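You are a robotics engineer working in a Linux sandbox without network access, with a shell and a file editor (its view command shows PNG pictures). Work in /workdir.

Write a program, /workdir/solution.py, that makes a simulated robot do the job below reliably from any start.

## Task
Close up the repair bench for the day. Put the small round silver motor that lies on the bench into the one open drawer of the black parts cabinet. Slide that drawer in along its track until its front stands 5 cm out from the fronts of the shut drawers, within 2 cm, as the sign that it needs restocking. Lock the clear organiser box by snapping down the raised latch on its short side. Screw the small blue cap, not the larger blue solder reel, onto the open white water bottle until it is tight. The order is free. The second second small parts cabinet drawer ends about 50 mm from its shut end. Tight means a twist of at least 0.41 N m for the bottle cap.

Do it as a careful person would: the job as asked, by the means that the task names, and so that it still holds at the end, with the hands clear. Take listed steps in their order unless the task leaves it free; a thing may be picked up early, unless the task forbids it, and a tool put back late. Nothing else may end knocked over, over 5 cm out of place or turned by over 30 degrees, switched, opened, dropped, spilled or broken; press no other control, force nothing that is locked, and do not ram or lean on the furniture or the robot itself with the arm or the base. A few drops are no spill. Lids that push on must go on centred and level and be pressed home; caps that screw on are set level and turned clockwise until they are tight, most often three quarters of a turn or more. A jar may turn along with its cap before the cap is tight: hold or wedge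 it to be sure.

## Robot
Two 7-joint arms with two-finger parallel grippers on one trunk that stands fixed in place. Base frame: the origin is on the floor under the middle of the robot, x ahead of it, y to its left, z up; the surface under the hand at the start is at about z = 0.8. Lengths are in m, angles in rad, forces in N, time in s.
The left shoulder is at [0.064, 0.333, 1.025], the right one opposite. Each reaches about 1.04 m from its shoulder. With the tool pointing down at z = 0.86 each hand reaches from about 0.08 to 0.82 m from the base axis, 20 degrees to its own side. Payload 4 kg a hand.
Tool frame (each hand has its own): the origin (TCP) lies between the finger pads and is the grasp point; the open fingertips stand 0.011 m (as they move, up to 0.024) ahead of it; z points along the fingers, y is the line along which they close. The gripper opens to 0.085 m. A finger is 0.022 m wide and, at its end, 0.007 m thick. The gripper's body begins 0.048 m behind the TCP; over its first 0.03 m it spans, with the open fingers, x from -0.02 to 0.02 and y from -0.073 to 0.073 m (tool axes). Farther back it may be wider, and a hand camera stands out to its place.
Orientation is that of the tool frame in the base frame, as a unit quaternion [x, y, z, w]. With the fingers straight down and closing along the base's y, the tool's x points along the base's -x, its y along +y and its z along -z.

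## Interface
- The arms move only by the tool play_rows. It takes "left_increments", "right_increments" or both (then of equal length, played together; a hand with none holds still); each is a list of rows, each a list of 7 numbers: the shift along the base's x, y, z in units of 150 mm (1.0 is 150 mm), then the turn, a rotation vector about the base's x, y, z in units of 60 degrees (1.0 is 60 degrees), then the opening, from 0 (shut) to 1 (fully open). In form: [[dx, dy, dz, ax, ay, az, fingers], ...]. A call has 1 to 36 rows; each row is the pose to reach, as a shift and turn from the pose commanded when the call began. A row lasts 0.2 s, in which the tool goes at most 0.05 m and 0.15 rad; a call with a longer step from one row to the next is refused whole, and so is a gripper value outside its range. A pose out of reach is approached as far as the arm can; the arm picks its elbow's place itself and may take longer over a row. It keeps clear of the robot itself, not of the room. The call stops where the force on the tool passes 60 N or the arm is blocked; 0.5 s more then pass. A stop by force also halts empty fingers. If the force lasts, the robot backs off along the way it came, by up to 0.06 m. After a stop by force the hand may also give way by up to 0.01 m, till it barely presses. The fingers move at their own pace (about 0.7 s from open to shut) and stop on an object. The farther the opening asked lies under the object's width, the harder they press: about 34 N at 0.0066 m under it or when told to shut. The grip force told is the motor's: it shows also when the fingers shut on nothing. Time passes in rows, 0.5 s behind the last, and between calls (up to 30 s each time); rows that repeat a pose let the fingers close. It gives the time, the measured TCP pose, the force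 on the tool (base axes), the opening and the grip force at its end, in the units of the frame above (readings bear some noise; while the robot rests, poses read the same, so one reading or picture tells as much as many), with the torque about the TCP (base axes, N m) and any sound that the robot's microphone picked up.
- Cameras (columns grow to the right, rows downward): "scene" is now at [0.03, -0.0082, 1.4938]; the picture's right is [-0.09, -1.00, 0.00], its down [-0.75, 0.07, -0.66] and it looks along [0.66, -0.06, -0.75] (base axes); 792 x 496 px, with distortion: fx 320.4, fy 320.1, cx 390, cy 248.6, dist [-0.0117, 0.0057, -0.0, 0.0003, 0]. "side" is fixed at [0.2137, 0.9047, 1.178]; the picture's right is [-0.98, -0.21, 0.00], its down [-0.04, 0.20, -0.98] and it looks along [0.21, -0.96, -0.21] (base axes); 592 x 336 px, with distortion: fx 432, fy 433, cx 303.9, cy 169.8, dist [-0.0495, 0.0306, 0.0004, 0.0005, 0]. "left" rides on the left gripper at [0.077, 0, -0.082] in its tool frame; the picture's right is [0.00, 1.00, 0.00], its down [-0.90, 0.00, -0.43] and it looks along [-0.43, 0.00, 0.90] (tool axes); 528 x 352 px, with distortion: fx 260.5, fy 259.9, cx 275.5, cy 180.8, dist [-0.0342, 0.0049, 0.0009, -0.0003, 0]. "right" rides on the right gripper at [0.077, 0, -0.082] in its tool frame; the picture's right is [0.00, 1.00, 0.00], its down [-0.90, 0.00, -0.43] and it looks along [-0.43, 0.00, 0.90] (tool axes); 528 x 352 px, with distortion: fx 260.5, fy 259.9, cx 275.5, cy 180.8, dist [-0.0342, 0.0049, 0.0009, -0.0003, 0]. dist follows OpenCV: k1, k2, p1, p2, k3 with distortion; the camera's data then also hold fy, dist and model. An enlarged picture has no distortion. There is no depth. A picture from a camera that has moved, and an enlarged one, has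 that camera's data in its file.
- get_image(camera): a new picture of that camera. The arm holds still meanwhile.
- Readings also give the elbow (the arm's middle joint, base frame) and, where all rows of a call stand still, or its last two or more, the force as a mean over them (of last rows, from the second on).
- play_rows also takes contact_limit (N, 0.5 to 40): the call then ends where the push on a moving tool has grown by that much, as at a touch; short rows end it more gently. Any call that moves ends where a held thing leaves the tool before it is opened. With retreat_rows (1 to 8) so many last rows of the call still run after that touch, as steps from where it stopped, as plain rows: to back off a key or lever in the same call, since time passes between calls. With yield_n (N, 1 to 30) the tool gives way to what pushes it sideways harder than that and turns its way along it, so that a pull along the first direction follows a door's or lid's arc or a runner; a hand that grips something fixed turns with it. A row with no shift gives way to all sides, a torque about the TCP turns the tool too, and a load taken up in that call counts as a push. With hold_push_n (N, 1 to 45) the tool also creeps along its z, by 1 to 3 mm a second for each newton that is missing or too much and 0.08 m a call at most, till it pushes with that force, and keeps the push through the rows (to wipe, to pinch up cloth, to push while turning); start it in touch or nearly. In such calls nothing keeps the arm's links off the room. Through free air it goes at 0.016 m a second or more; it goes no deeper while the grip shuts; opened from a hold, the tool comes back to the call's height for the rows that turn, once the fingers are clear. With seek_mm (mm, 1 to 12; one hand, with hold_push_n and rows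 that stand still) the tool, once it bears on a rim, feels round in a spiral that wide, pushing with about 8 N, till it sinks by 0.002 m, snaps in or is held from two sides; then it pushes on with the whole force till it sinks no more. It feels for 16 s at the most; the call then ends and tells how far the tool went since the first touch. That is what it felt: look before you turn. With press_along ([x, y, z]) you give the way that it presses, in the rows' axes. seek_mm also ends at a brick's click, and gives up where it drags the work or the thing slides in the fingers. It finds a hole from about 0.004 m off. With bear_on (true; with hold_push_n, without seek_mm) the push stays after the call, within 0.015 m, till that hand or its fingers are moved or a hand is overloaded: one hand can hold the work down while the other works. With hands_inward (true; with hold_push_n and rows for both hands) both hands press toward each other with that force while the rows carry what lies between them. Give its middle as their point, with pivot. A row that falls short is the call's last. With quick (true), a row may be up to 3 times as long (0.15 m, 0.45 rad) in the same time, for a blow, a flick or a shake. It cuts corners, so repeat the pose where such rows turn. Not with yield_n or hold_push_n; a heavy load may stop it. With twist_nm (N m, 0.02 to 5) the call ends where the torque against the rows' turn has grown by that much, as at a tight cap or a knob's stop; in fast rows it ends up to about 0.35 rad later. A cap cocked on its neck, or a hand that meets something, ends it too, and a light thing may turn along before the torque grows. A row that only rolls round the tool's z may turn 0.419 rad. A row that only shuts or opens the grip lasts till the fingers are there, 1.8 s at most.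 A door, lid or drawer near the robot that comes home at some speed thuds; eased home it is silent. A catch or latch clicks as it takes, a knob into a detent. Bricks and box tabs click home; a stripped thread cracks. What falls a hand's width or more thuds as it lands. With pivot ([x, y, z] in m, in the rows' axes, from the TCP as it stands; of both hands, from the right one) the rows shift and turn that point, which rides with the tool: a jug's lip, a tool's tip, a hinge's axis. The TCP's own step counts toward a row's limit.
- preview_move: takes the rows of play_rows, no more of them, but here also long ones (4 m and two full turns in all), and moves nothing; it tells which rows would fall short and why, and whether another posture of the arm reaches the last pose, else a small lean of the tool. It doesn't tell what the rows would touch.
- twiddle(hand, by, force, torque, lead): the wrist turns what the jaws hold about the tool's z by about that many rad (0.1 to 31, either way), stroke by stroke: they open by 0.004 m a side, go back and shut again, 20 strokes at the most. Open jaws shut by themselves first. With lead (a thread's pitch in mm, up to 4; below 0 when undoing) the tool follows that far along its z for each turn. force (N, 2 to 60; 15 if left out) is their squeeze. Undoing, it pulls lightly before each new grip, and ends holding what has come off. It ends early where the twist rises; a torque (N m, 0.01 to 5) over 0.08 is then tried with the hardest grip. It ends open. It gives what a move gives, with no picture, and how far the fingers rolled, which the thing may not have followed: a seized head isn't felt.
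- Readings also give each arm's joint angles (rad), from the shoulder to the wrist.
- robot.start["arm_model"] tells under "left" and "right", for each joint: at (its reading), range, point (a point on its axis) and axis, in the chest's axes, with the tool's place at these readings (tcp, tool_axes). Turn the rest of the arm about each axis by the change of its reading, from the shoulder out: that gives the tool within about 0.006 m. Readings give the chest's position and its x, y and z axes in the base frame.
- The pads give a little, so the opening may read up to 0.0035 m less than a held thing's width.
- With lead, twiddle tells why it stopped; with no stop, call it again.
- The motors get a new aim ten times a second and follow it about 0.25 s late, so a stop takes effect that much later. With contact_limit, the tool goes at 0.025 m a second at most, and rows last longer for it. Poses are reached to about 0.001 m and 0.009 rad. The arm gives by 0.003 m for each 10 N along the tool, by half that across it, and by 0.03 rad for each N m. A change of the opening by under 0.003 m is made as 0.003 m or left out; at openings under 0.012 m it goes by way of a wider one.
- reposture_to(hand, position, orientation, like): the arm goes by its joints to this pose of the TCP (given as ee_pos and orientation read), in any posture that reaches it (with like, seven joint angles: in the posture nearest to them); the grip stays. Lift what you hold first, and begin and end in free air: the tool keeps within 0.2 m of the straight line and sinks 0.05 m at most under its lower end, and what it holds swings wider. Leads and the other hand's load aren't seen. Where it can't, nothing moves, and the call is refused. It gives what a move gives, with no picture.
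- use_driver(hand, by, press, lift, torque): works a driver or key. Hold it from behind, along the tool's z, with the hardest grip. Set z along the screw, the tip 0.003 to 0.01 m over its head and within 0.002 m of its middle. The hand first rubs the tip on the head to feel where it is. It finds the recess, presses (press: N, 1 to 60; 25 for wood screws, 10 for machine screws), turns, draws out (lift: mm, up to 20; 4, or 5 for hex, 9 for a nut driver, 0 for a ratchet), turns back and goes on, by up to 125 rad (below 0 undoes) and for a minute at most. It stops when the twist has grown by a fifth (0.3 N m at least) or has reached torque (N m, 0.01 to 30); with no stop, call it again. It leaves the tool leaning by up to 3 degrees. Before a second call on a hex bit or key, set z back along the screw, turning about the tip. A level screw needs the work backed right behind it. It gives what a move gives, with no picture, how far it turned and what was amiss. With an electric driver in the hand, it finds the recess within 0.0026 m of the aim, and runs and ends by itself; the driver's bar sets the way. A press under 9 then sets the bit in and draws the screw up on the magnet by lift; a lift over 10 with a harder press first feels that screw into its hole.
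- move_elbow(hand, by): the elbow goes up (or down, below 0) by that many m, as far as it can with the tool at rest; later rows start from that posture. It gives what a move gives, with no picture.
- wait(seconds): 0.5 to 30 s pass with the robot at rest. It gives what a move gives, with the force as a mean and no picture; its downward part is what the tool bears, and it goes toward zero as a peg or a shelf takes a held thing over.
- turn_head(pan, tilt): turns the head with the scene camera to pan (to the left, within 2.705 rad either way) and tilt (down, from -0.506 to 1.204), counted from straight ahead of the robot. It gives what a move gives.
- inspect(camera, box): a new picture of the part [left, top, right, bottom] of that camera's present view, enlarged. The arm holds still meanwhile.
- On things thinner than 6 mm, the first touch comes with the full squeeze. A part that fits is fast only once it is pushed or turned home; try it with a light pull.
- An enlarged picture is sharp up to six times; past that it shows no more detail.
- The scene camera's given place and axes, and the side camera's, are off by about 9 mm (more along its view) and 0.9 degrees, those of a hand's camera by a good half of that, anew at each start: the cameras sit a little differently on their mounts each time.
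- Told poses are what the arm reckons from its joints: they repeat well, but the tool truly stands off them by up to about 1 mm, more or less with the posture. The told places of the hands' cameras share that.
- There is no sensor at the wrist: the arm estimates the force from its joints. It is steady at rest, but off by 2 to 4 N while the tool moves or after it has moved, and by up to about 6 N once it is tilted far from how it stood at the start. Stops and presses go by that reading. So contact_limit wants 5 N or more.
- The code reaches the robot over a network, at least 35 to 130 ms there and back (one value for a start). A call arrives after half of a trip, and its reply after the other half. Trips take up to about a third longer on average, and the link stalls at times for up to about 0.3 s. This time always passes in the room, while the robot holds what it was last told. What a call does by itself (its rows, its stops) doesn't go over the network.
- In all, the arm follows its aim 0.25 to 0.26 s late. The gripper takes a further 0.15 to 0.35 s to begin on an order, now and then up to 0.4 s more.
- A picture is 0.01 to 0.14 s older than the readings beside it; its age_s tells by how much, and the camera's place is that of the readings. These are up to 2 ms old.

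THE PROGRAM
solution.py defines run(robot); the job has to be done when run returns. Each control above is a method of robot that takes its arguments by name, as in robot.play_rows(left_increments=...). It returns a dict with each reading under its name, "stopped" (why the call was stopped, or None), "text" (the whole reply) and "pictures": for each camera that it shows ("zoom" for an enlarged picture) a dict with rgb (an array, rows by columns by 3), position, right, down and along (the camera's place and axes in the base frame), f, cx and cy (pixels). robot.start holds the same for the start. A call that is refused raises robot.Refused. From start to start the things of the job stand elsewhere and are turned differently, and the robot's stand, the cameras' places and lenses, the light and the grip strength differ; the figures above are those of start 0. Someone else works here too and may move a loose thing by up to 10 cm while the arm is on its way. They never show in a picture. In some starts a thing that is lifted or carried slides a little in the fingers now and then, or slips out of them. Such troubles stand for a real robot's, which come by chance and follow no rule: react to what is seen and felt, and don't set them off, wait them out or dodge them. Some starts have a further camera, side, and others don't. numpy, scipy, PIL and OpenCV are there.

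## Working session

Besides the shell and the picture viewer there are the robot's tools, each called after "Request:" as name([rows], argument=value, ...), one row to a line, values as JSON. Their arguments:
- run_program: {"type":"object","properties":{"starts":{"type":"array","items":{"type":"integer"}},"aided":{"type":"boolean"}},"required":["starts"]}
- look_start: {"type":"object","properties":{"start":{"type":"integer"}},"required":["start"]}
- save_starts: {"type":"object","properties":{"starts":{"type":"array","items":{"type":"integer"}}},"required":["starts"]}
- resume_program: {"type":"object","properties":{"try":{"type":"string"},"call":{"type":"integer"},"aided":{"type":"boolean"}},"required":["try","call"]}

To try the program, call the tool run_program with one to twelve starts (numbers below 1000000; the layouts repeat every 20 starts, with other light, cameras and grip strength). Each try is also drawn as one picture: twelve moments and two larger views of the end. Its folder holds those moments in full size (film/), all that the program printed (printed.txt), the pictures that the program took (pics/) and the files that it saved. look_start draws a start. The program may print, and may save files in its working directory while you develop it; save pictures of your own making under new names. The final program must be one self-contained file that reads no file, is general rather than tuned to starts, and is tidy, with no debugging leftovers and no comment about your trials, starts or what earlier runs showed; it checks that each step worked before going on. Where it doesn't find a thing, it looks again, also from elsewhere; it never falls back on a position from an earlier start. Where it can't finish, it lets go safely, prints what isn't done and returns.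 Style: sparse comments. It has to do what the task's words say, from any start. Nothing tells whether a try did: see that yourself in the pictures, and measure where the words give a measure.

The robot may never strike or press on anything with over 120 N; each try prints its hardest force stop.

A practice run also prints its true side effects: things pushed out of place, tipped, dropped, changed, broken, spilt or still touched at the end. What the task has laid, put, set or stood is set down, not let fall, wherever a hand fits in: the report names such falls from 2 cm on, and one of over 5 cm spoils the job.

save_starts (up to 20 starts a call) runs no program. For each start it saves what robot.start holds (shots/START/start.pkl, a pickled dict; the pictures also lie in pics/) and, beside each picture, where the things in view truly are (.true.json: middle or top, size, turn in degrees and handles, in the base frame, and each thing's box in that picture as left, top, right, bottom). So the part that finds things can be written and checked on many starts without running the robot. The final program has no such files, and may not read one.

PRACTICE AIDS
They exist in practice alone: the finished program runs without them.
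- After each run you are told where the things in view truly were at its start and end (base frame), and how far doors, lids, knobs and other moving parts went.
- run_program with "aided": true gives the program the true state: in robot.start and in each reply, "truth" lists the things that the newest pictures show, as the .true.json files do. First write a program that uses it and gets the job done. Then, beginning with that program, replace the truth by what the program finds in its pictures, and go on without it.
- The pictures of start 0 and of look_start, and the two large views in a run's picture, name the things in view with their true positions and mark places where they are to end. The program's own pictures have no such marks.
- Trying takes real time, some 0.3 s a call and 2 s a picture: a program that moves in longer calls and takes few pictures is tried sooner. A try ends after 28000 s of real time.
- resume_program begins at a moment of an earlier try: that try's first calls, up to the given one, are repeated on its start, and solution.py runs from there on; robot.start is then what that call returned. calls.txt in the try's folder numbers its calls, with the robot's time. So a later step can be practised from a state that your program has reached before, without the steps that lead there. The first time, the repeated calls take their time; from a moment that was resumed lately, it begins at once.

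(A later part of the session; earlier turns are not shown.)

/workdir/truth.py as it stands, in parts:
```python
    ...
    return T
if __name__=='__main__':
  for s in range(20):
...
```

View /workdir/pics/sc0.png

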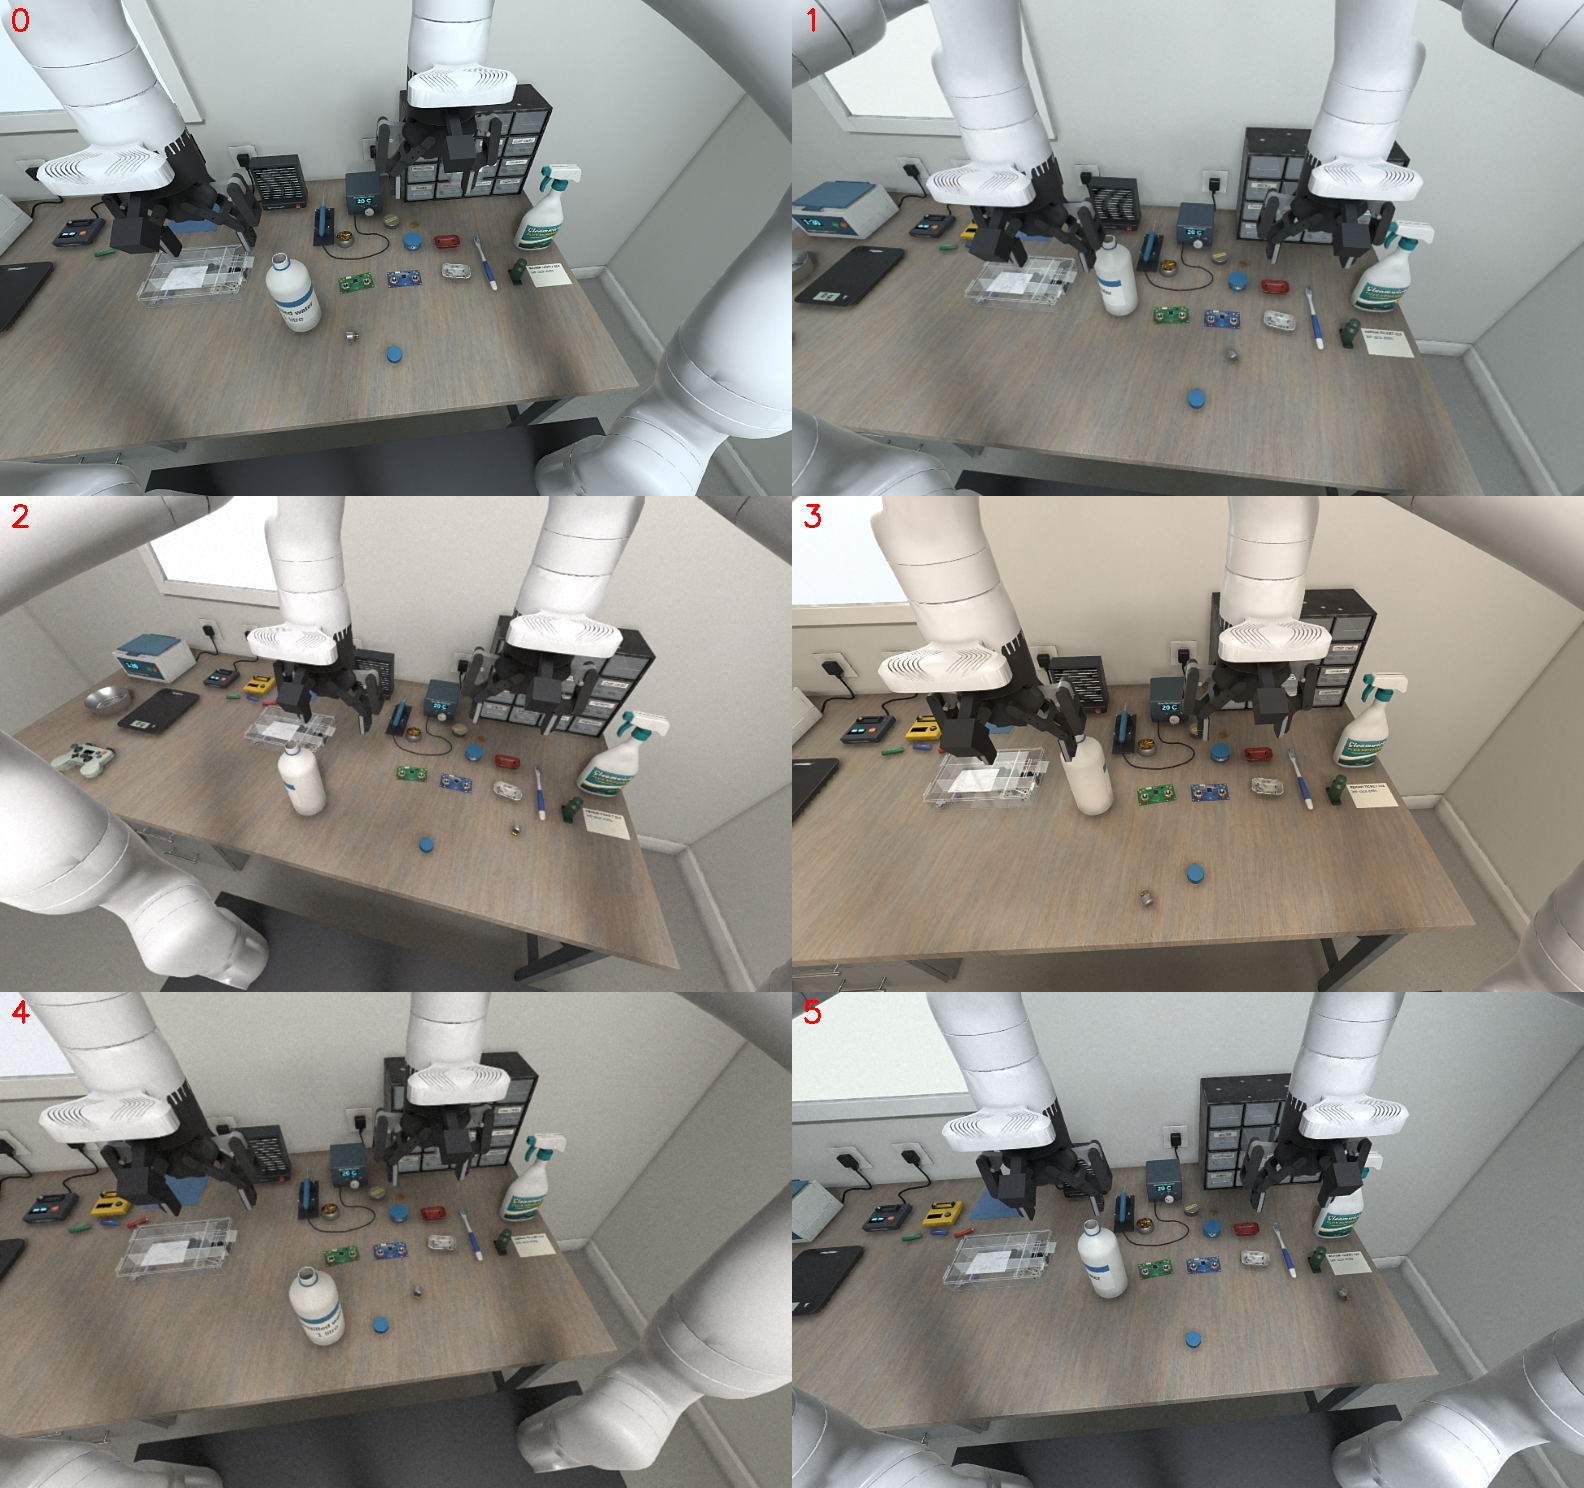

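View /workdir/pics/sc1.png

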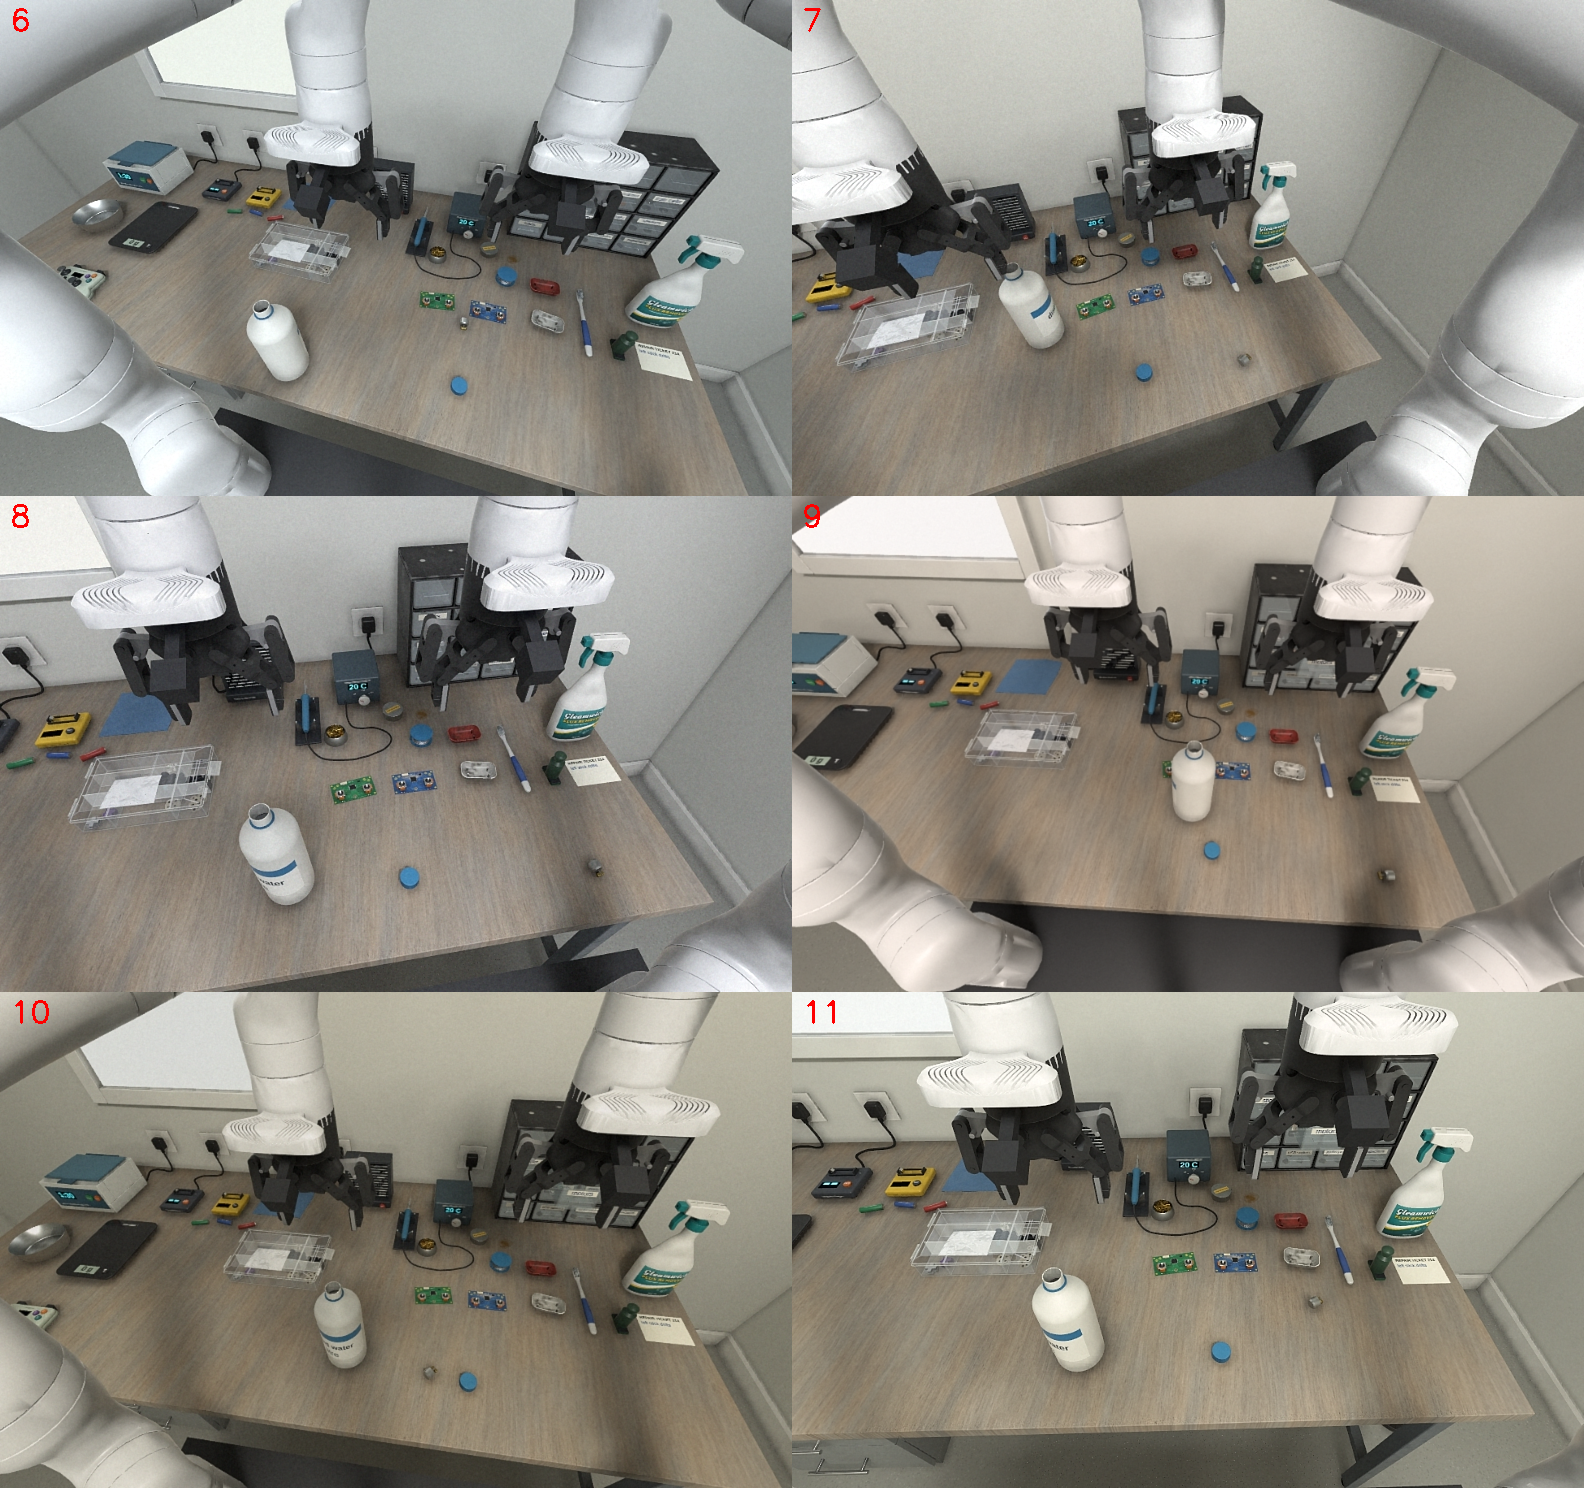

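View /workdir/pics/sc2.png

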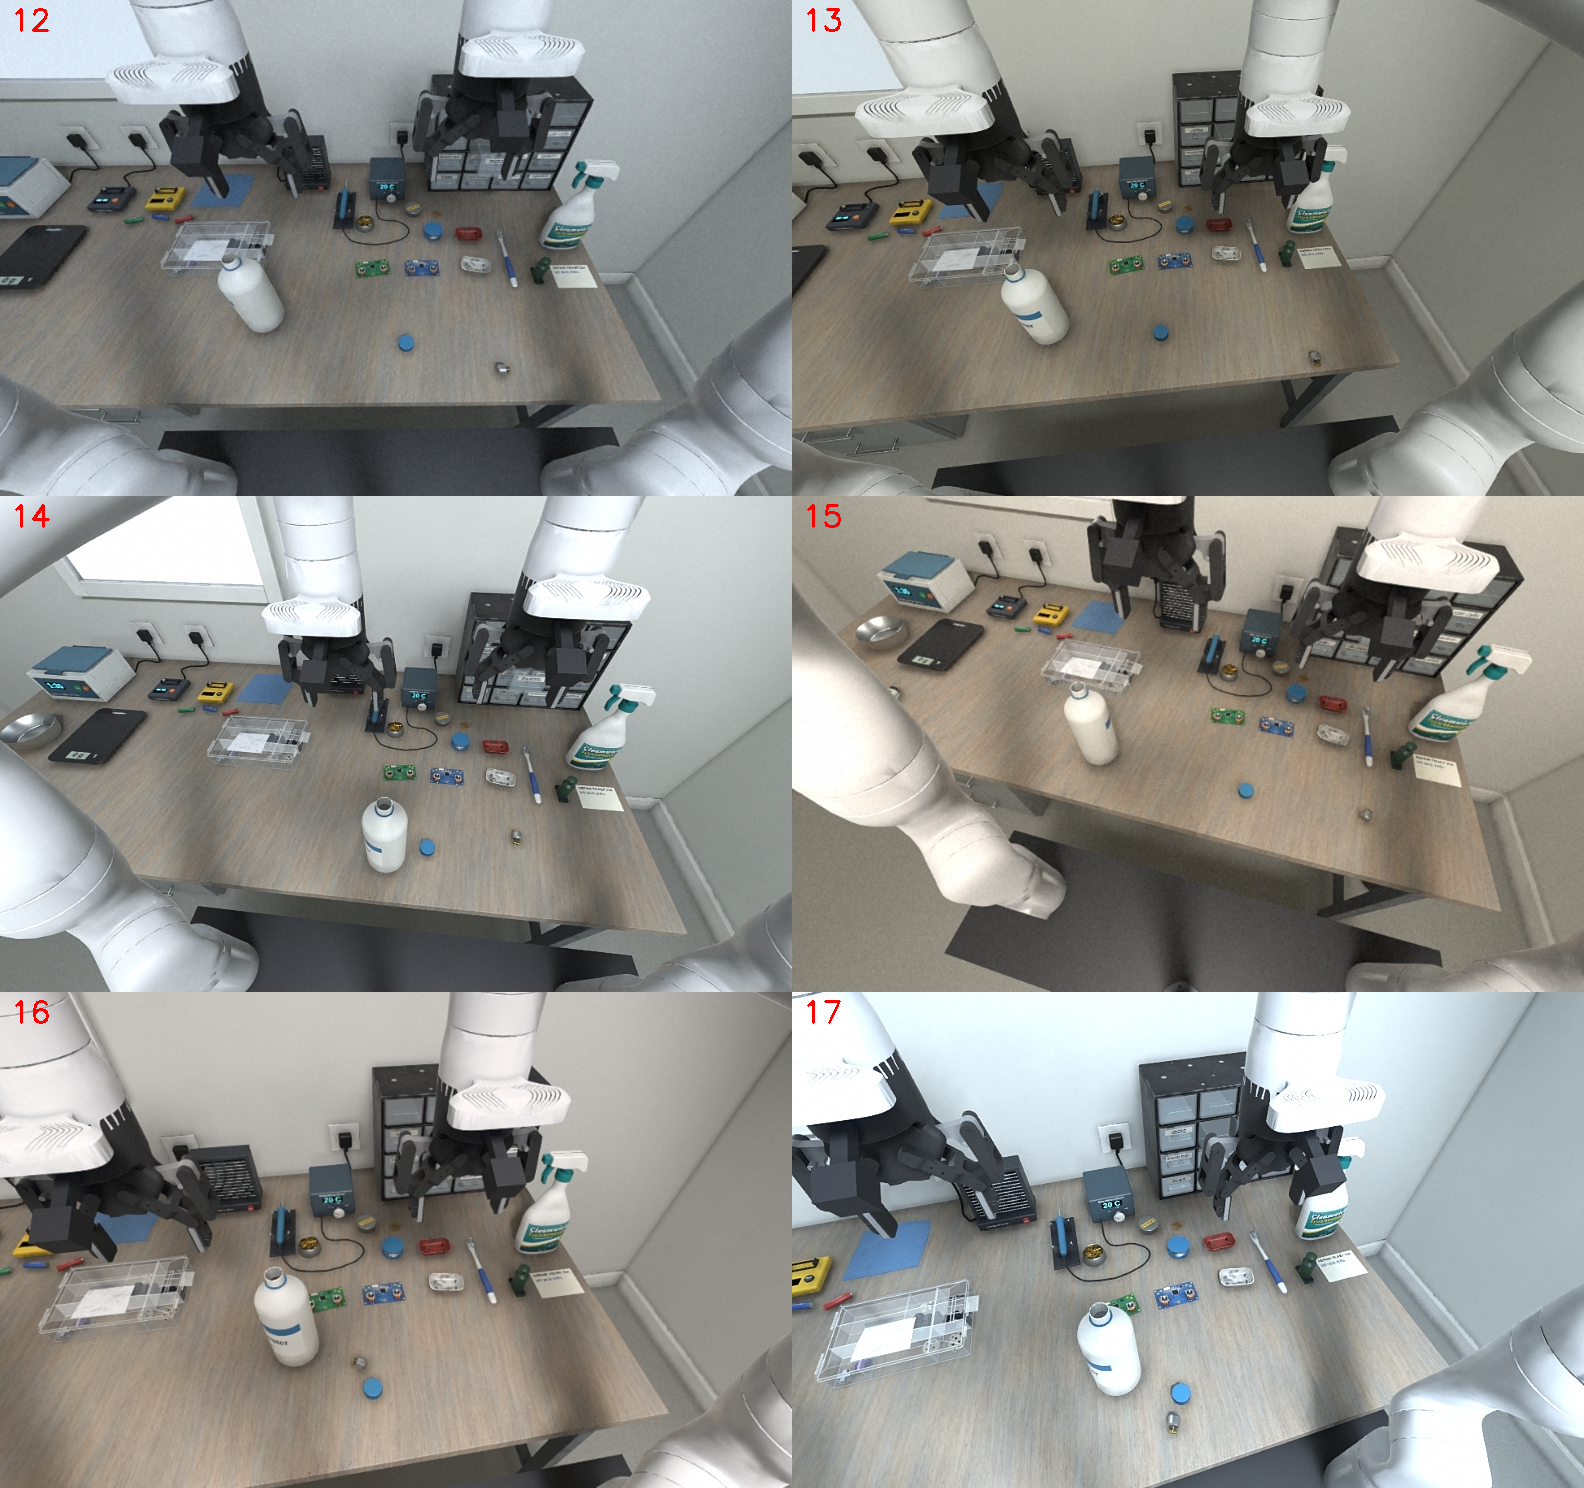

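```bash
cd /workdir; mkdir -p dev; cat > dev/base.py <<'E'
import numpy as np, cv2, pickle
from scipy.spatial.transform import Rotation as Rot, Slerp
DOWN = Rot.from_quat([0, 1, 0, 0])
def rz(a): return Rot.from_rotvec([0,0,a])
def ry(a): return Rot.from_rotvec([0,a,0])
def rx(a): return Rot.from_rotvec([a,0,0])
class B:
    def __init__(s, robot):
        s.r=robot; s.last=robot.start
        s.cmd={h:[np.array(s.last[h+'_ee_pos']),Rot.from_quat(s.last[h+'_orientation'])] for h in('left','right')}
        s.g={h:min(1,s.last[h+'_gripper_width']/0.085) for h in('left','right')}
        s.n=0
    def pose(s,h): return np.array(s.last[h+'_ee_pos']),Rot.from_quat(s.last[h+'_orientation'])
    def show(s,tag='',h=None):
        l=s.last
        for k in ([h] if h else ['left','right']):
            print(tag,k,'t',l['time'],'p',l[k+'_ee_pos'],'q',l[k+'_orientation'],'F',l[k+'_wrist_force'],'T',l[k+'_wrist_torque'],'w',l[k+'_gripper_width'],'gf',l[k+'_grasp_force'],'stop',l['stopped'])
    def move(s,h,p=None,R=None,g=None,step=0.045,astep=0.14,hold=0,**kw):
        p0,R0=s.pose(h)
        p=p0 if p is None else np.array(p,float); R=R0 if R is None else R
        if g is not None: s.g[h]=g
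        while True:
            p0,R0=s.pose(h)
            rv=(R*R0.inv()).as_rotvec()
            n=max(1,int(np.ceil(max(np.linalg.norm(p-p0)/step,np.linalg.norm(rv)/astep))))
            m=min(n,36-hold)
            rows=[list((p-p0)*i/n/0.15)+list(rv*i/n/(np.pi/3))+[s.g[h]] for i in range(1,m+1)]
            rows+=[rows[-1]]*hold
            s.last=s.r.play_rows(**{h+'_increments':[[float(v) for v in r] for r in rows]},**kw)
            if m==n or s.last['stopped']: return s.last
    def pic(s,cam,box=None,name=None):
        r=s.r.inspect(camera=cam,box=[int(v) for v in box]) if box is not None else s.r.get_image(camera=cam)
        p=r['pictures']['zoom' if box is not None else cam]
        if name:
            cv2.imwrite(name+'.png',p['rgb'][...,::-1]); pickle.dump((p,{k:v for k,v in r.items() if k!='pictures'}),open(name+'.pkl','wb'))
        return p
def proj(p,X):
    d=np.asarray(X,float)-p['position']
    z=d@p['along']
    return np.stack([p['cx']+p['f']*(d@p['right'])/z,p['cy']+p.get('fy',p['f'])*(d@p['down'])/z],-1)
def T(robot,name):
    for t in robot.start['truth']:
        if t['name']==name: return t
E
cat dev/base.py > solution.py; cat >> solution.py <<'E'
def run(robot):
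    b=B(robot)
    print(robot.start['truth'])
    r=b.move('left',[0.3,0.5,1.25]); print(r['text']); print(r.keys(), r['pictures'].keys())
    r=b.move('right',[0.3,-0.5,1.25]); 
    r=robot.turn_head(pan=0,tilt=0.8); print(r['text'],r['pictures'].keys())
    p=b.pic('scene',name='a_scene')
    for n,X,w in [('motor',[0.375,0.052,0.81],30),('bottle',[0.442,0.17,0.95],70),('latch',[0.597,0.36,0.845],70),('cab',[0.8,-0.3,0.95],110)]:
        u=proj(p,X); z=b.pic('scene',[u[0]-w,u[1]-w*0.7,u[0]+w,u[1]+w*0.7],name='a_'+n)
        print(n,z['rgb'].shape,{k:v for k,v in z.items() if k!='rgb'})
    p=b.pic('side',name='a_side')
    for n,X,w in [('bottle',[0.442,0.17,0.98],60),('latch',[0.597,0.36,0.845],70),('cab',[0.8,-0.3,0.95],80)]:
        u=proj(p,X); z=b.pic('side',[u[0]-w,u[1]-w*0.7,u[0]+w,u[1]+w*0.7],name='b_'+n)
    b.move('left',[0.58,0.33,1.12]); b.move('left',[0.6,0.33,0.95]); b.show()
    b.pic('left',name='c_latch'); b.pic('left',[150,50,400,220],name='c_latchz')
    b.move('left',[0.58,0.33,1.15]); b.move('left',[0.3,0.5,1.25])
    b.move('right',[0.4,-0.28,1.25]); b.move('right',[0.68,-0.28,1.12],ry(-0.6)*DOWN); b.show()
    b.pic('right',name='c_cab')
E
```

```text
(no output)
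```

Request:
run_program(starts=[0], aided=true)

```text
start 0: the program crashed; ended at 9 s after 11 calls; force stops 0; side effects: none; picture: runs/002_start0/film.png
truly, at the start (base frame, m): rumble motor middle [0.375, 0.052, 0.81], turned -94.0 degrees; second second small parts cabinet drawer inside top [0.787, -0.282, 0.958], turned -90.0 degrees; second second small parts cabinet drawer middle [0.785, -0.282, 0.975], slid to 0.1248 (shut 0.0, open 0.125); organiser latch middle [0.597, 0.315, 0.845], turned to 80.0 degrees (shut 0.0, open 80.0); water bottle middle [0.442, 0.17, 0.914], turned -103.0 degrees; bottle cap middle [0.32, -0.04, 0.808], turned -90.0 degrees
truly, at the end (base frame, m): rumble motor middle [0.375, 0.052, 0.81], turned -94.0 degrees; second second small parts cabinet drawer inside top [0.787, -0.282, 0.958], turned -90.0 degrees; second second small parts cabinet drawer middle [0.785, -0.282, 0.975], slid to 0.1248 (shut 0.0, open 0.125); organiser latch middle [0.597, 0.315, 0.845], turned to 80.0 degrees (shut 0.0, open 80.0); water bottle middle [0.442, 0.17, 0.914], turned -103.0 degrees; spray bottle trigger middle [0.615, -0.438, 1.025], turned to -0.0 degrees (shut 0.0, open 20.0)
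truly, parts that move: second second small parts cabinet drawer slides from 0 (shut) to 125 (open) mm: 124.8 at the start, 124.8 to 124.8 on the way, 124.8 at the end; organiser latch turns from 0 (shut) to 80 (open) degrees: 80 at the start, 80 to 80 on the way, 80 at the end; spray bottle trigger turns from 0 (shut) to 20 (open) degrees: -0 at the start, -0 to -0 on the way, -0 at the end
, 3.065]
left_elbow: [0.026, 0.505, 1.4059]
right_ee_pos: [0.3047, -0.4703, 1.2482]
right_orientation: [0.001, 1.0, 0.0, 0.0]
right_wrist_force: [-1.1, -0.6, 1.0]
right_wrist_torque: [0.15, -0.17, 0.02]
right_gripper_width: 0.0853
right_grasp_force: 0.2
right_joint angles: [1.335, -0.431, 1.089, 1.257, 0.429, 2.054, 3.063]
right_elbow: [0.0289, -0.4979, 1.4099]
chest position: [0.0, 0.0, 1.0249]
chest axes: [[1.0, 0.0, 0.0], [0.0, 1.0, 0.0], [0.0, 0.0, 1.0]]
head pan, tilt: [0.0, 0.799] dict_keys([])
motor (498, 792, 3) {'position': array([ 0.0335, -0.    ,  1.4985]), 'right': array([-2.e-04, -1.e+00,  0.e+00]), 'down': array([-7.172e-01,  1.000e-04, -6.968e-01]), 'along': array([ 6.968e-01, -1.000e-04, -7.172e-01]), 'f': 3785.0, 'cx': 668.1, 'cy': -963.8, 'age_s': 0.047}
bottle (498, 792, 3) {'position': array([ 0.0335, -0.    ,  1.4985]), 'right': array([-2.e-04, -1.e+00,  0.e+00]), 'down': array([-7.172e-01,  1.000e-04, -6.968e-01]), 'along': array([ 6.968e-01, -1.000e-04, -7.172e-01]), 'f': 1621.2, 'cx': 807.2, 'cy': 38.7, 'age_s': 0.05}
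latch (498, 792, 3) {'position': array([ 0.0335, -0.    ,  1.4985]), 'right': array([-2.e-04, -1.e+00,  0.e+00]), 'down': array([-7.172e-01,  1.000e-04, -6.968e-01]), 'along': array([ 6.968e-01, -1.000e-04, -7.172e-01]), 'f': 1619.9, 'cx': 1076.0, 'cy': 155.3, 'age_s': 0.026}
cab (498, 792, 3) {'position': array([ 0.0335, -0.    ,  1.4985]), 'right': array([-2.e-04, -1.e+00,  0.e+00]), 'down': array([-7.172e-01,  1.000e-04, -6.968e-01]), 'along': array([ 6.968e-01, -1.000e-04, -7.172e-01]), 'f': 1030.5, 'cx': 63.1, 'cy': 438.5, 'age_s': 0.026}
Traceback (most recent call last):
  File "solution.py", line 56, in run
    u=proj(p,X); z=b.pic('side',[u[0]-w,u[1]-w*0.7,u[0]+w,u[1]+w*0.7],name='b_'+n)
                   ~~~~~^^^^^^^^^^^^^^^^^^^^^^^^^^^^^^^^^^^^^^^^^^^^^^^^^^^^^^^^^^
  File "solution.py", line 32, in pic
    r=s.r.inspect(camera=cam,box=[int(v) for v in box]) if box is not None else s.r.get_image(camera=cam)
      ~~~~~~~~~~~^^^^^^^^^^^^^^^^^^^^^^^^^^^^^^^^^^^^^^
Refused: 346 is not a number from 0 to 336
```

```bash
cd /workdir; ls runs/002_start0 runs/002_start0/pics; cat runs/002_start0/calls.txt; head -c 3500 runs/002_start0/printed.txt | tail -c 2200; cd runs/002_start0; python3 -c "
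import cv2,numpy as np
ims=[cv2.imread(f'a_{n}.png') for n in ['motor','bottle','latch','cab']]
cv2.imwrite('/workdir/pics/v.png',np.vstack([np.hstack(ims[:2]),np.hstack(ims[2:])]))"
```

```text
runs/002_start0:
a_bottle.pkl
a_bottle.png
a_cab.pkl
a_cab.png
a_latch.pkl
a_latch.png
a_motor.pkl
a_motor.png
a_scene.pkl
a_scene.png
a_side.pkl
a_side.png
b_bottle.pkl
b_bottle.png
calls.txt
film
film.png
pics
printed.txt
solution.py

runs/002_start0/pics:
000_left.json
000_left.png
000_right.json
000_right.png
000_scene.json
000_scene.png
000_side.json
000_side.png
005_scene.json
005_scene.png
006_zoom.json
006_zoom.png
007_zoom.json
007_zoom.png
008_zoom.json
008_zoom.png
009_zoom.json
009_zoom.png
010_side.json
010_side.png
011_zoom.json
011_zoom.png
1 2.4 s play_rows
2 6.1 s play_rows
3 7.2 s turn_head
4 7.4 s get_image
5 7.6 s inspect
6 7.8 s inspect
7 8.0 s inspect
8 8.2 s inspect
9 8.3 s get_image
10 8.5 s inspect
hand out of reach, approached as far as the arm can: row 7 (row 7: joint 6, 7 at its end (1 is at the shoulder); short by 0.023 m and 0.0 rad)
right_ee_pos: [0.364, -0.0943, 1.2384]
right_orientation: [0.001, 1.0, 0.0, 0.0]
right_wrist_force: [-1.1, -2.2, 0.2]
right_wrist_torque: [0.27, -0.26, 0.08]
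right_gripper_width: 0.0853
right_grasp_force: 0.0
right_joint angles: [0.613, 0.22, -0.063, 0.984, 0.014, 1.936, 2.471]
right_elbow: [0.1378, -0.2821, 1.4352]
left joints allow a turn about the tool's z of: [0.0, -6.283]
chest position: [0.0, 0.0, 1.0249]
chest axes: [[1.0, 0.0, 0.0], [0.0, 1.0, 0.0], [0.0, 0.0, 1.0]]
head pan, tilt: [-0.094, 0.852]
dict_keys(['stopped', 'text', 'time', 'left_ee_pos', 'left_orientation', 'left_wrist_force', 'left_wrist_torque', 'left_gripper_width', 'left_grasp_force', 'left_joint angles', 'left_elbow', 'left hand out of reach, approached as far as the arm can', 'right_ee_pos', 'right_orientation', 'right_wrist_force', 'right_wrist_torque', 'right_gripper_width', 'right_grasp_force', 'right_joint angles', 'right_elbow', "left joints allow a turn about the tool's z of", 'chest position', 'chest axes', 'head pan, tilt', 'truth', 'pictures']) dict_keys([])
time: 7.2
left_ee_pos: [0.3021, 0.4773, 1.2455]
left_orientation: [0.0, 1.0, 0.0, 0.0]
left_wrist_force: [-0.8, 0.0, 0.1]
left_wrist_torque: [-0.06, 0.08, 0.01]
left_gripper_width: 0.0853
left_grasp_force: 0.2
left_joint angles: [1.332, -0.45, 1.079, 1.267, 0.449, 2.054, 3.065]
left_elbow: [0.026, 0.505, 1.4059]
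right_ee_pos: [0.3047, -0.4703, 1.2482]
right_orientation: [0.001, 1.0, 0.0, 0.0]
right_wrist_force: [-1.1, -0.6, 1.0]
right_wrist_torque: [0.15, -0.17, 0.02]
right_gripper_width: 0.0853
right_grasp_force: 0.2
right_joint angles: [1.335, -0.431, 1.089, 1.257, 0.429, 2.054, 3.063]
right_elbow: [0.0289, -0.4979, 1.4099]
chest position: [0.0, 0.0, 1.0249]
chest axes: [[1.0, 0.0, 0.0], [0.0, 1.0, 0.0], [0.0, 0.0, 1.0]]
head pan, tilt: [0.0, 0.799] dict_keys([])
motor (498, 792, 3) {'position': array([ 0.0335, -0.    ,  1.4985]), 'right': array([-2.e-04, -1.e+00,  0.e+00]), 'down': array([-7.172e-01,  1.000e-04, -6.968e-01]), 'along': array([ 6.968e-01, -1.000e-04, -7.172e-01]), '
```

View /workdir/pics/v.png

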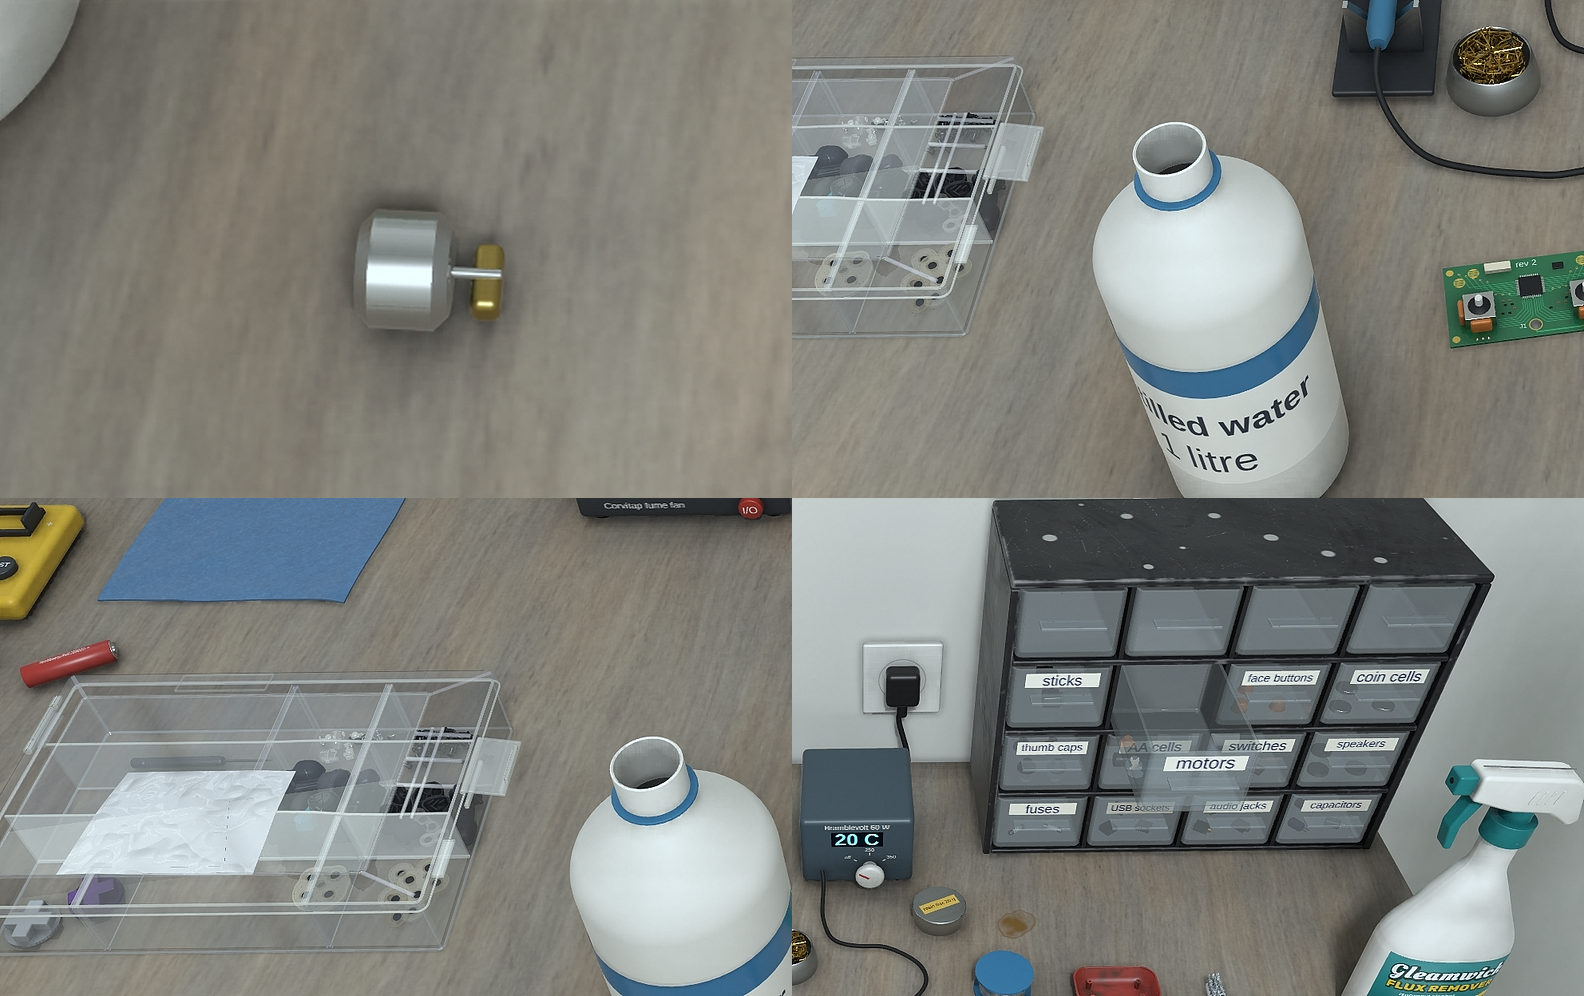

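```bash
cd /workdir; python3 - <<'E'
s=open('dev/base.py').read()
s=s.replace("        r=s.r.inspect(","        if box is not None:\n            H,W=s.r.start['pictures'][cam]['rgb'].shape[:2]; box=np.clip(box,0,[W,H,W,H])\n        r=s.r.inspect(")
open('dev/base.py','w').write(s)
E
cat dev/base.py > solution.py; cat >> solution.py <<'E'
def run(robot):
    b=B(robot)
    r=b.move('left',[0.35,0.45,1.2],rz(0.5)*DOWN); b.show()
    r=b.move('right',[0.35,-0.45,1.2],rz(0.5)*DOWN); b.show()
    p=b.pic('side',name='a_side')
    for n,X,w in [('bottle',[0.442,0.17,0.99],50),('latch',[0.597,0.33,0.845],50),('cab',[0.8,-0.3,0.95],80)]:
        u=proj(p,X); z=b.pic('side',[u[0]-w,u[1]-w*0.6,u[0]+w,u[1]+w*0.6],name='b_'+n)
    b.move('left',[0.58,0.33,1.15],DOWN); b.move('left',[0.62,0.33,0.95]); b.show()
    p=b.pic('left',name='c_latch'); u=proj(p,[0.597,0.32,0.845]); b.pic('left',[u[0]-90,u[1]-60,u[0]+90,u[1]+60],name='c_latchz')
    b.move('left',[0.55,0.38,0.9],ry(-1.1)*DOWN); b.show()
    p=b.pic('left',name='d_latch'); u=proj(p,[0.597,0.32,0.835]); b.pic('left',[u[0]-90,u[1]-60,u[0]+90,u[1]+60],name='d_latchz')
    b.move('left',[0.58,0.33,1.15],DOWN); b.move('left',[0.35,0.45,1.2],rz(0.5)*DOWN)
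    b.move('right',[0.45,-0.28,1.25],DOWN); b.move('right',[0.70,-0.28,1.12],ry(-0.6)*DOWN); b.show()
    b.pic('right',name='c_cab')
    b.move('right',[0.60,-0.28,1.05],ry(-1.2)*DOWN); b.show()
    b.pic('right',name='d_cab')
    b.move('right',[0.55,-0.1,1.15],ry(-1.2)*DOWN); b.show()
    b.move('right',[0.6,0.0,0.86],rz(1.2)*ry(-1.2)*DOWN) if 0 else 0
E
```

```text
(no output)
```

Request:
run_program(starts=[0], aided=true)

```text
start 0: the program ran to its end; ended at 32 s after 21 calls; force stops 0; side effects: none; picture: runs/003_start0/film.png
truly, at the start (base frame, m): rumble motor middle [0.375, 0.052, 0.81], turned -94.0 degrees; second second small parts cabinet drawer inside top [0.787, -0.282, 0.958], turned -90.0 degrees; second second small parts cabinet drawer middle [0.785, -0.282, 0.975], slid to 0.1248 (shut 0.0, open 0.125); organiser latch middle [0.597, 0.315, 0.845], turned to 80.0 degrees (shut 0.0, open 80.0); water bottle middle [0.442, 0.17, 0.914], turned -103.0 degrees; bottle cap middle [0.32, -0.04, 0.808], turned -90.0 degrees
truly, at the end (base frame, m): rumble motor middle [0.375, 0.052, 0.81], turned -94.0 degrees; second second small parts cabinet drawer inside top [0.787, -0.282, 0.958], turned -90.0 degrees; second second small parts cabinet drawer middle [0.785, -0.282, 0.975], slid to 0.1248 (shut 0.0, open 0.125); organiser latch middle [0.597, 0.315, 0.845], turned to 80.0 degrees (shut 0.0, open 80.0); water bottle middle [0.442, 0.17, 0.914], turned -103.0 degrees; circuit board middle [0.53, -0.09, 0.809], turned -90.0 degrees; solder reel middle [0.65, -0.13, 0.812], turned -90.0 degrees; spray bottle trigger middle [0.615, -0.438, 1.025], turned to -0.0 degrees (shut 0.0, open 20.0); rear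 cover middle [0.53, -0.23, 0.808], turned -101.0 degrees; circuit board middle [0.53, 0.04, 0.809], turned -82.0 degrees; rear cover middle [0.64, -0.23, 0.808], turned -90.0 degrees; stick module middle [0.871, -0.187, 0.967], turned -90.0 degrees; top left small parts cabinet drawer middle [0.91, -0.185, 1.048], slid to 0.0 (shut 0.0, open 0.125); flux tin lid middle [0.742, -0.078, 0.816], turned -65.0 degrees; iron cord middle [0.669, 0.026, 0.806]; flux tin middle [0.742, -0.078, 0.808], turned -65.0 degrees
truly, parts that move: second second small parts cabinet drawer slides from 0 (shut) to 125 (open) mm: 124.8 at the start, 124.8 to 124.8 on the way, 124.8 at the end; organiser latch turns from 0 (shut) to 80 (open) degrees: 80 at the start, 80 to 80 on the way, 80 at the end; organiser lid turns from 0 (shut) to 185 (open) degrees: -0 at the start, -0 to -0 on the way, -0 at the end; spray bottle trigger turns from 0 (shut) to 20 (open) degrees: -0 at the start, -0 to -0 on the way, -0 at the end; top second small parts cabinet drawer slides from 0 (shut) to 125 (open) mm: 0 at the start, 0 to 0 on the way, 0 at the end; top left small parts cabinet drawer slides from 0 (shut) to 125 (open) mm: 0 at the start, 0 to 0 on the way, 0 at the end; top third small parts cabinet drawer slides from 0 (shut) to 125 (open) mm: 0 at the start, 0 to 0 on the way, 0 at the end; second left small parts cabinet drawer slides from 0 (shut) to 125 (open) mm: 0 at the start, 0 to 0 on the way, 0 at the end
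 left t 1.9 p [0.3498, 0.4502, 1.2001] q [-0.247, 0.969, 0.0, -0.002] F [-0.9, 0.5, 0.7] T [0.02, -0.04, -0.04] w 0.0853 gf 0.0 stop None
 right t 1.9 p [0.364, -0.0945, 1.2385] q [0.001, 1.0, 0.0, 0.0] F [-0.3, -1.0, 0.6] T [0.07, -0.12, 0.02] w 0.0853 gf 0.1 stop None
 left t 6.7 p [0.35, 0.4497, 1.2] q [-0.246, 0.969, 0.002, 0.0] F [-1.0, 2.0, 0.2] T [-0.33, 0.04, -0.04] w 0.0853 gf 0.1 stop None
 right t 6.7 p [0.3507, -0.4274, 1.2011] q [-0.231, 0.973, 0.001, 0.003] F [-0.2, 0.9, -0.1] T [-0.22, -0.11, 0.15] w 0.0853 gf 0.1 stop None
 left t 12.2 p [0.6193, 0.3302, 0.9497] q [-0.002, 1.0, -0.003, -0.001] F [-1.8, 0.1, 0.9] T [-0.01, -0.2, -0.01] w 0.0853 gf 0.2 stop None
 right t 12.2 p [0.3507, -0.4273, 1.2011] q [-0.23, 0.973, 0.0, 0.003] F [-0.1, -2.0, -0.7] T [0.3, -0.12, 0.14] w 0.0853 gf 0.1 stop None
 left t 16.0 p [0.5565, 0.3759, 0.9052] q [-0.003, 0.878, 0.001, 0.479] F [-0.4, -1.5, -2.4] T [0.17, -0.33, 0.37] w 0.0853 gf 0.2 stop None
 right t 16.0 p [0.3508, -0.4272, 1.201] q [-0.23, 0.973, 0.001, 0.003] F [0.5, -0.1, -0.5] T [0.09, -0.02, 0.01] w 0.0853 gf 0.0 stop None
 left t 26.9 p [0.3503, 0.4498, 1.2003] q [-0.249, 0.969, 0.001, 0.001] F [-0.6, -0.1, -0.9] T [0.02, 0.01, 0.05] w 0.0853 gf 0.0 stop None
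 right t 26.9 p [0.6997, -0.2792, 1.1207] q [-0.002, 0.955, 0.0, 0.297] F [-0.6, -1.9, 0.6] T [0.28, 0.04, 0.19] w 0.0853 gf 0.0 stop None
 left t 30.3 p [0.3504, 0.4499, 1.2002] q [-0.249, 0.969, 0.001, 0.0] F [-1.0, 0.1, -0.8] T [0.01, 0.02, 0.03] w 0.0853 gf 0.0 stop None
 right t 30.3 p [0.5997, -0.2806, 1.0504] q [-0.002, 0.826, 0.002, 0.564] F [-1.1, -2.4, -2.5] T [0.1, -0.36, 0.54] w 0.0853 gf 0.1 stop None
 left t 32.2 p [0.3503, 0.45, 1.2003] q [-0.249, 0.969, 0.001, 0.001] F [-1.0, 0.2, -0.8] T [0.05, -0.07, -0.03] w 0.0853 gf 0.2 stop None
 right t 32.2 p [0.5501, -0.0993, 1.1494] q [0.001, 0.826, -0.001, 0.564] F [0.3, -3.5, -3.5] T [0.13, -0.43, 0.61] w 0.0853 gf 0.0 stop None
```

```bash
cd /workdir; cat > dev/mont.py <<'E'
import cv2,numpy as np,sys
def mont(files,cols=2,w=None,out='/workdir/pics/v.png',label=False):
    ims=[cv2.imread(f) if isinstance(f,str) else f for f in files]
    w=w or max(i.shape[1] for i in ims)
    ims=[cv2.resize(i,(w,int(i.shape[0]*w/i.shape[1])),interpolation=cv2.INTER_AREA if i.shape[1]>w else cv2.INTER_CUBIC) for i in ims]
    if label:
        for i,f in zip(ims,files): cv2.putText(i,f[-22:-4] if isinstance(f,str) else '',(3,14),0,0.45,(0,0,255),1)
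    h=max(i.shape[0] for i in ims)
    ims=[np.pad(i,((0,h-i.shape[0]),(0,0),(0,0))) for i in ims]
    while len(ims)%cols: ims.append(ims[0]*0)
    cv2.imwrite(out,np.vstack([np.hstack(ims[i:i+cols]) for i in range(0,len(ims),cols)]))
if __name__=='__main__':
    mont(sys.argv[3:],int(sys.argv[1]),int(sys.argv[2]),label=True)
E
cd runs/003_start0; python3 ../../dev/mont.py 3 600 b_bottle.png b_latch.png b_cab.png c_latch.png c_latchz.png c_cab.png d_latch.png d_latchz.png d_cab.png
```

```text
(no output)
```

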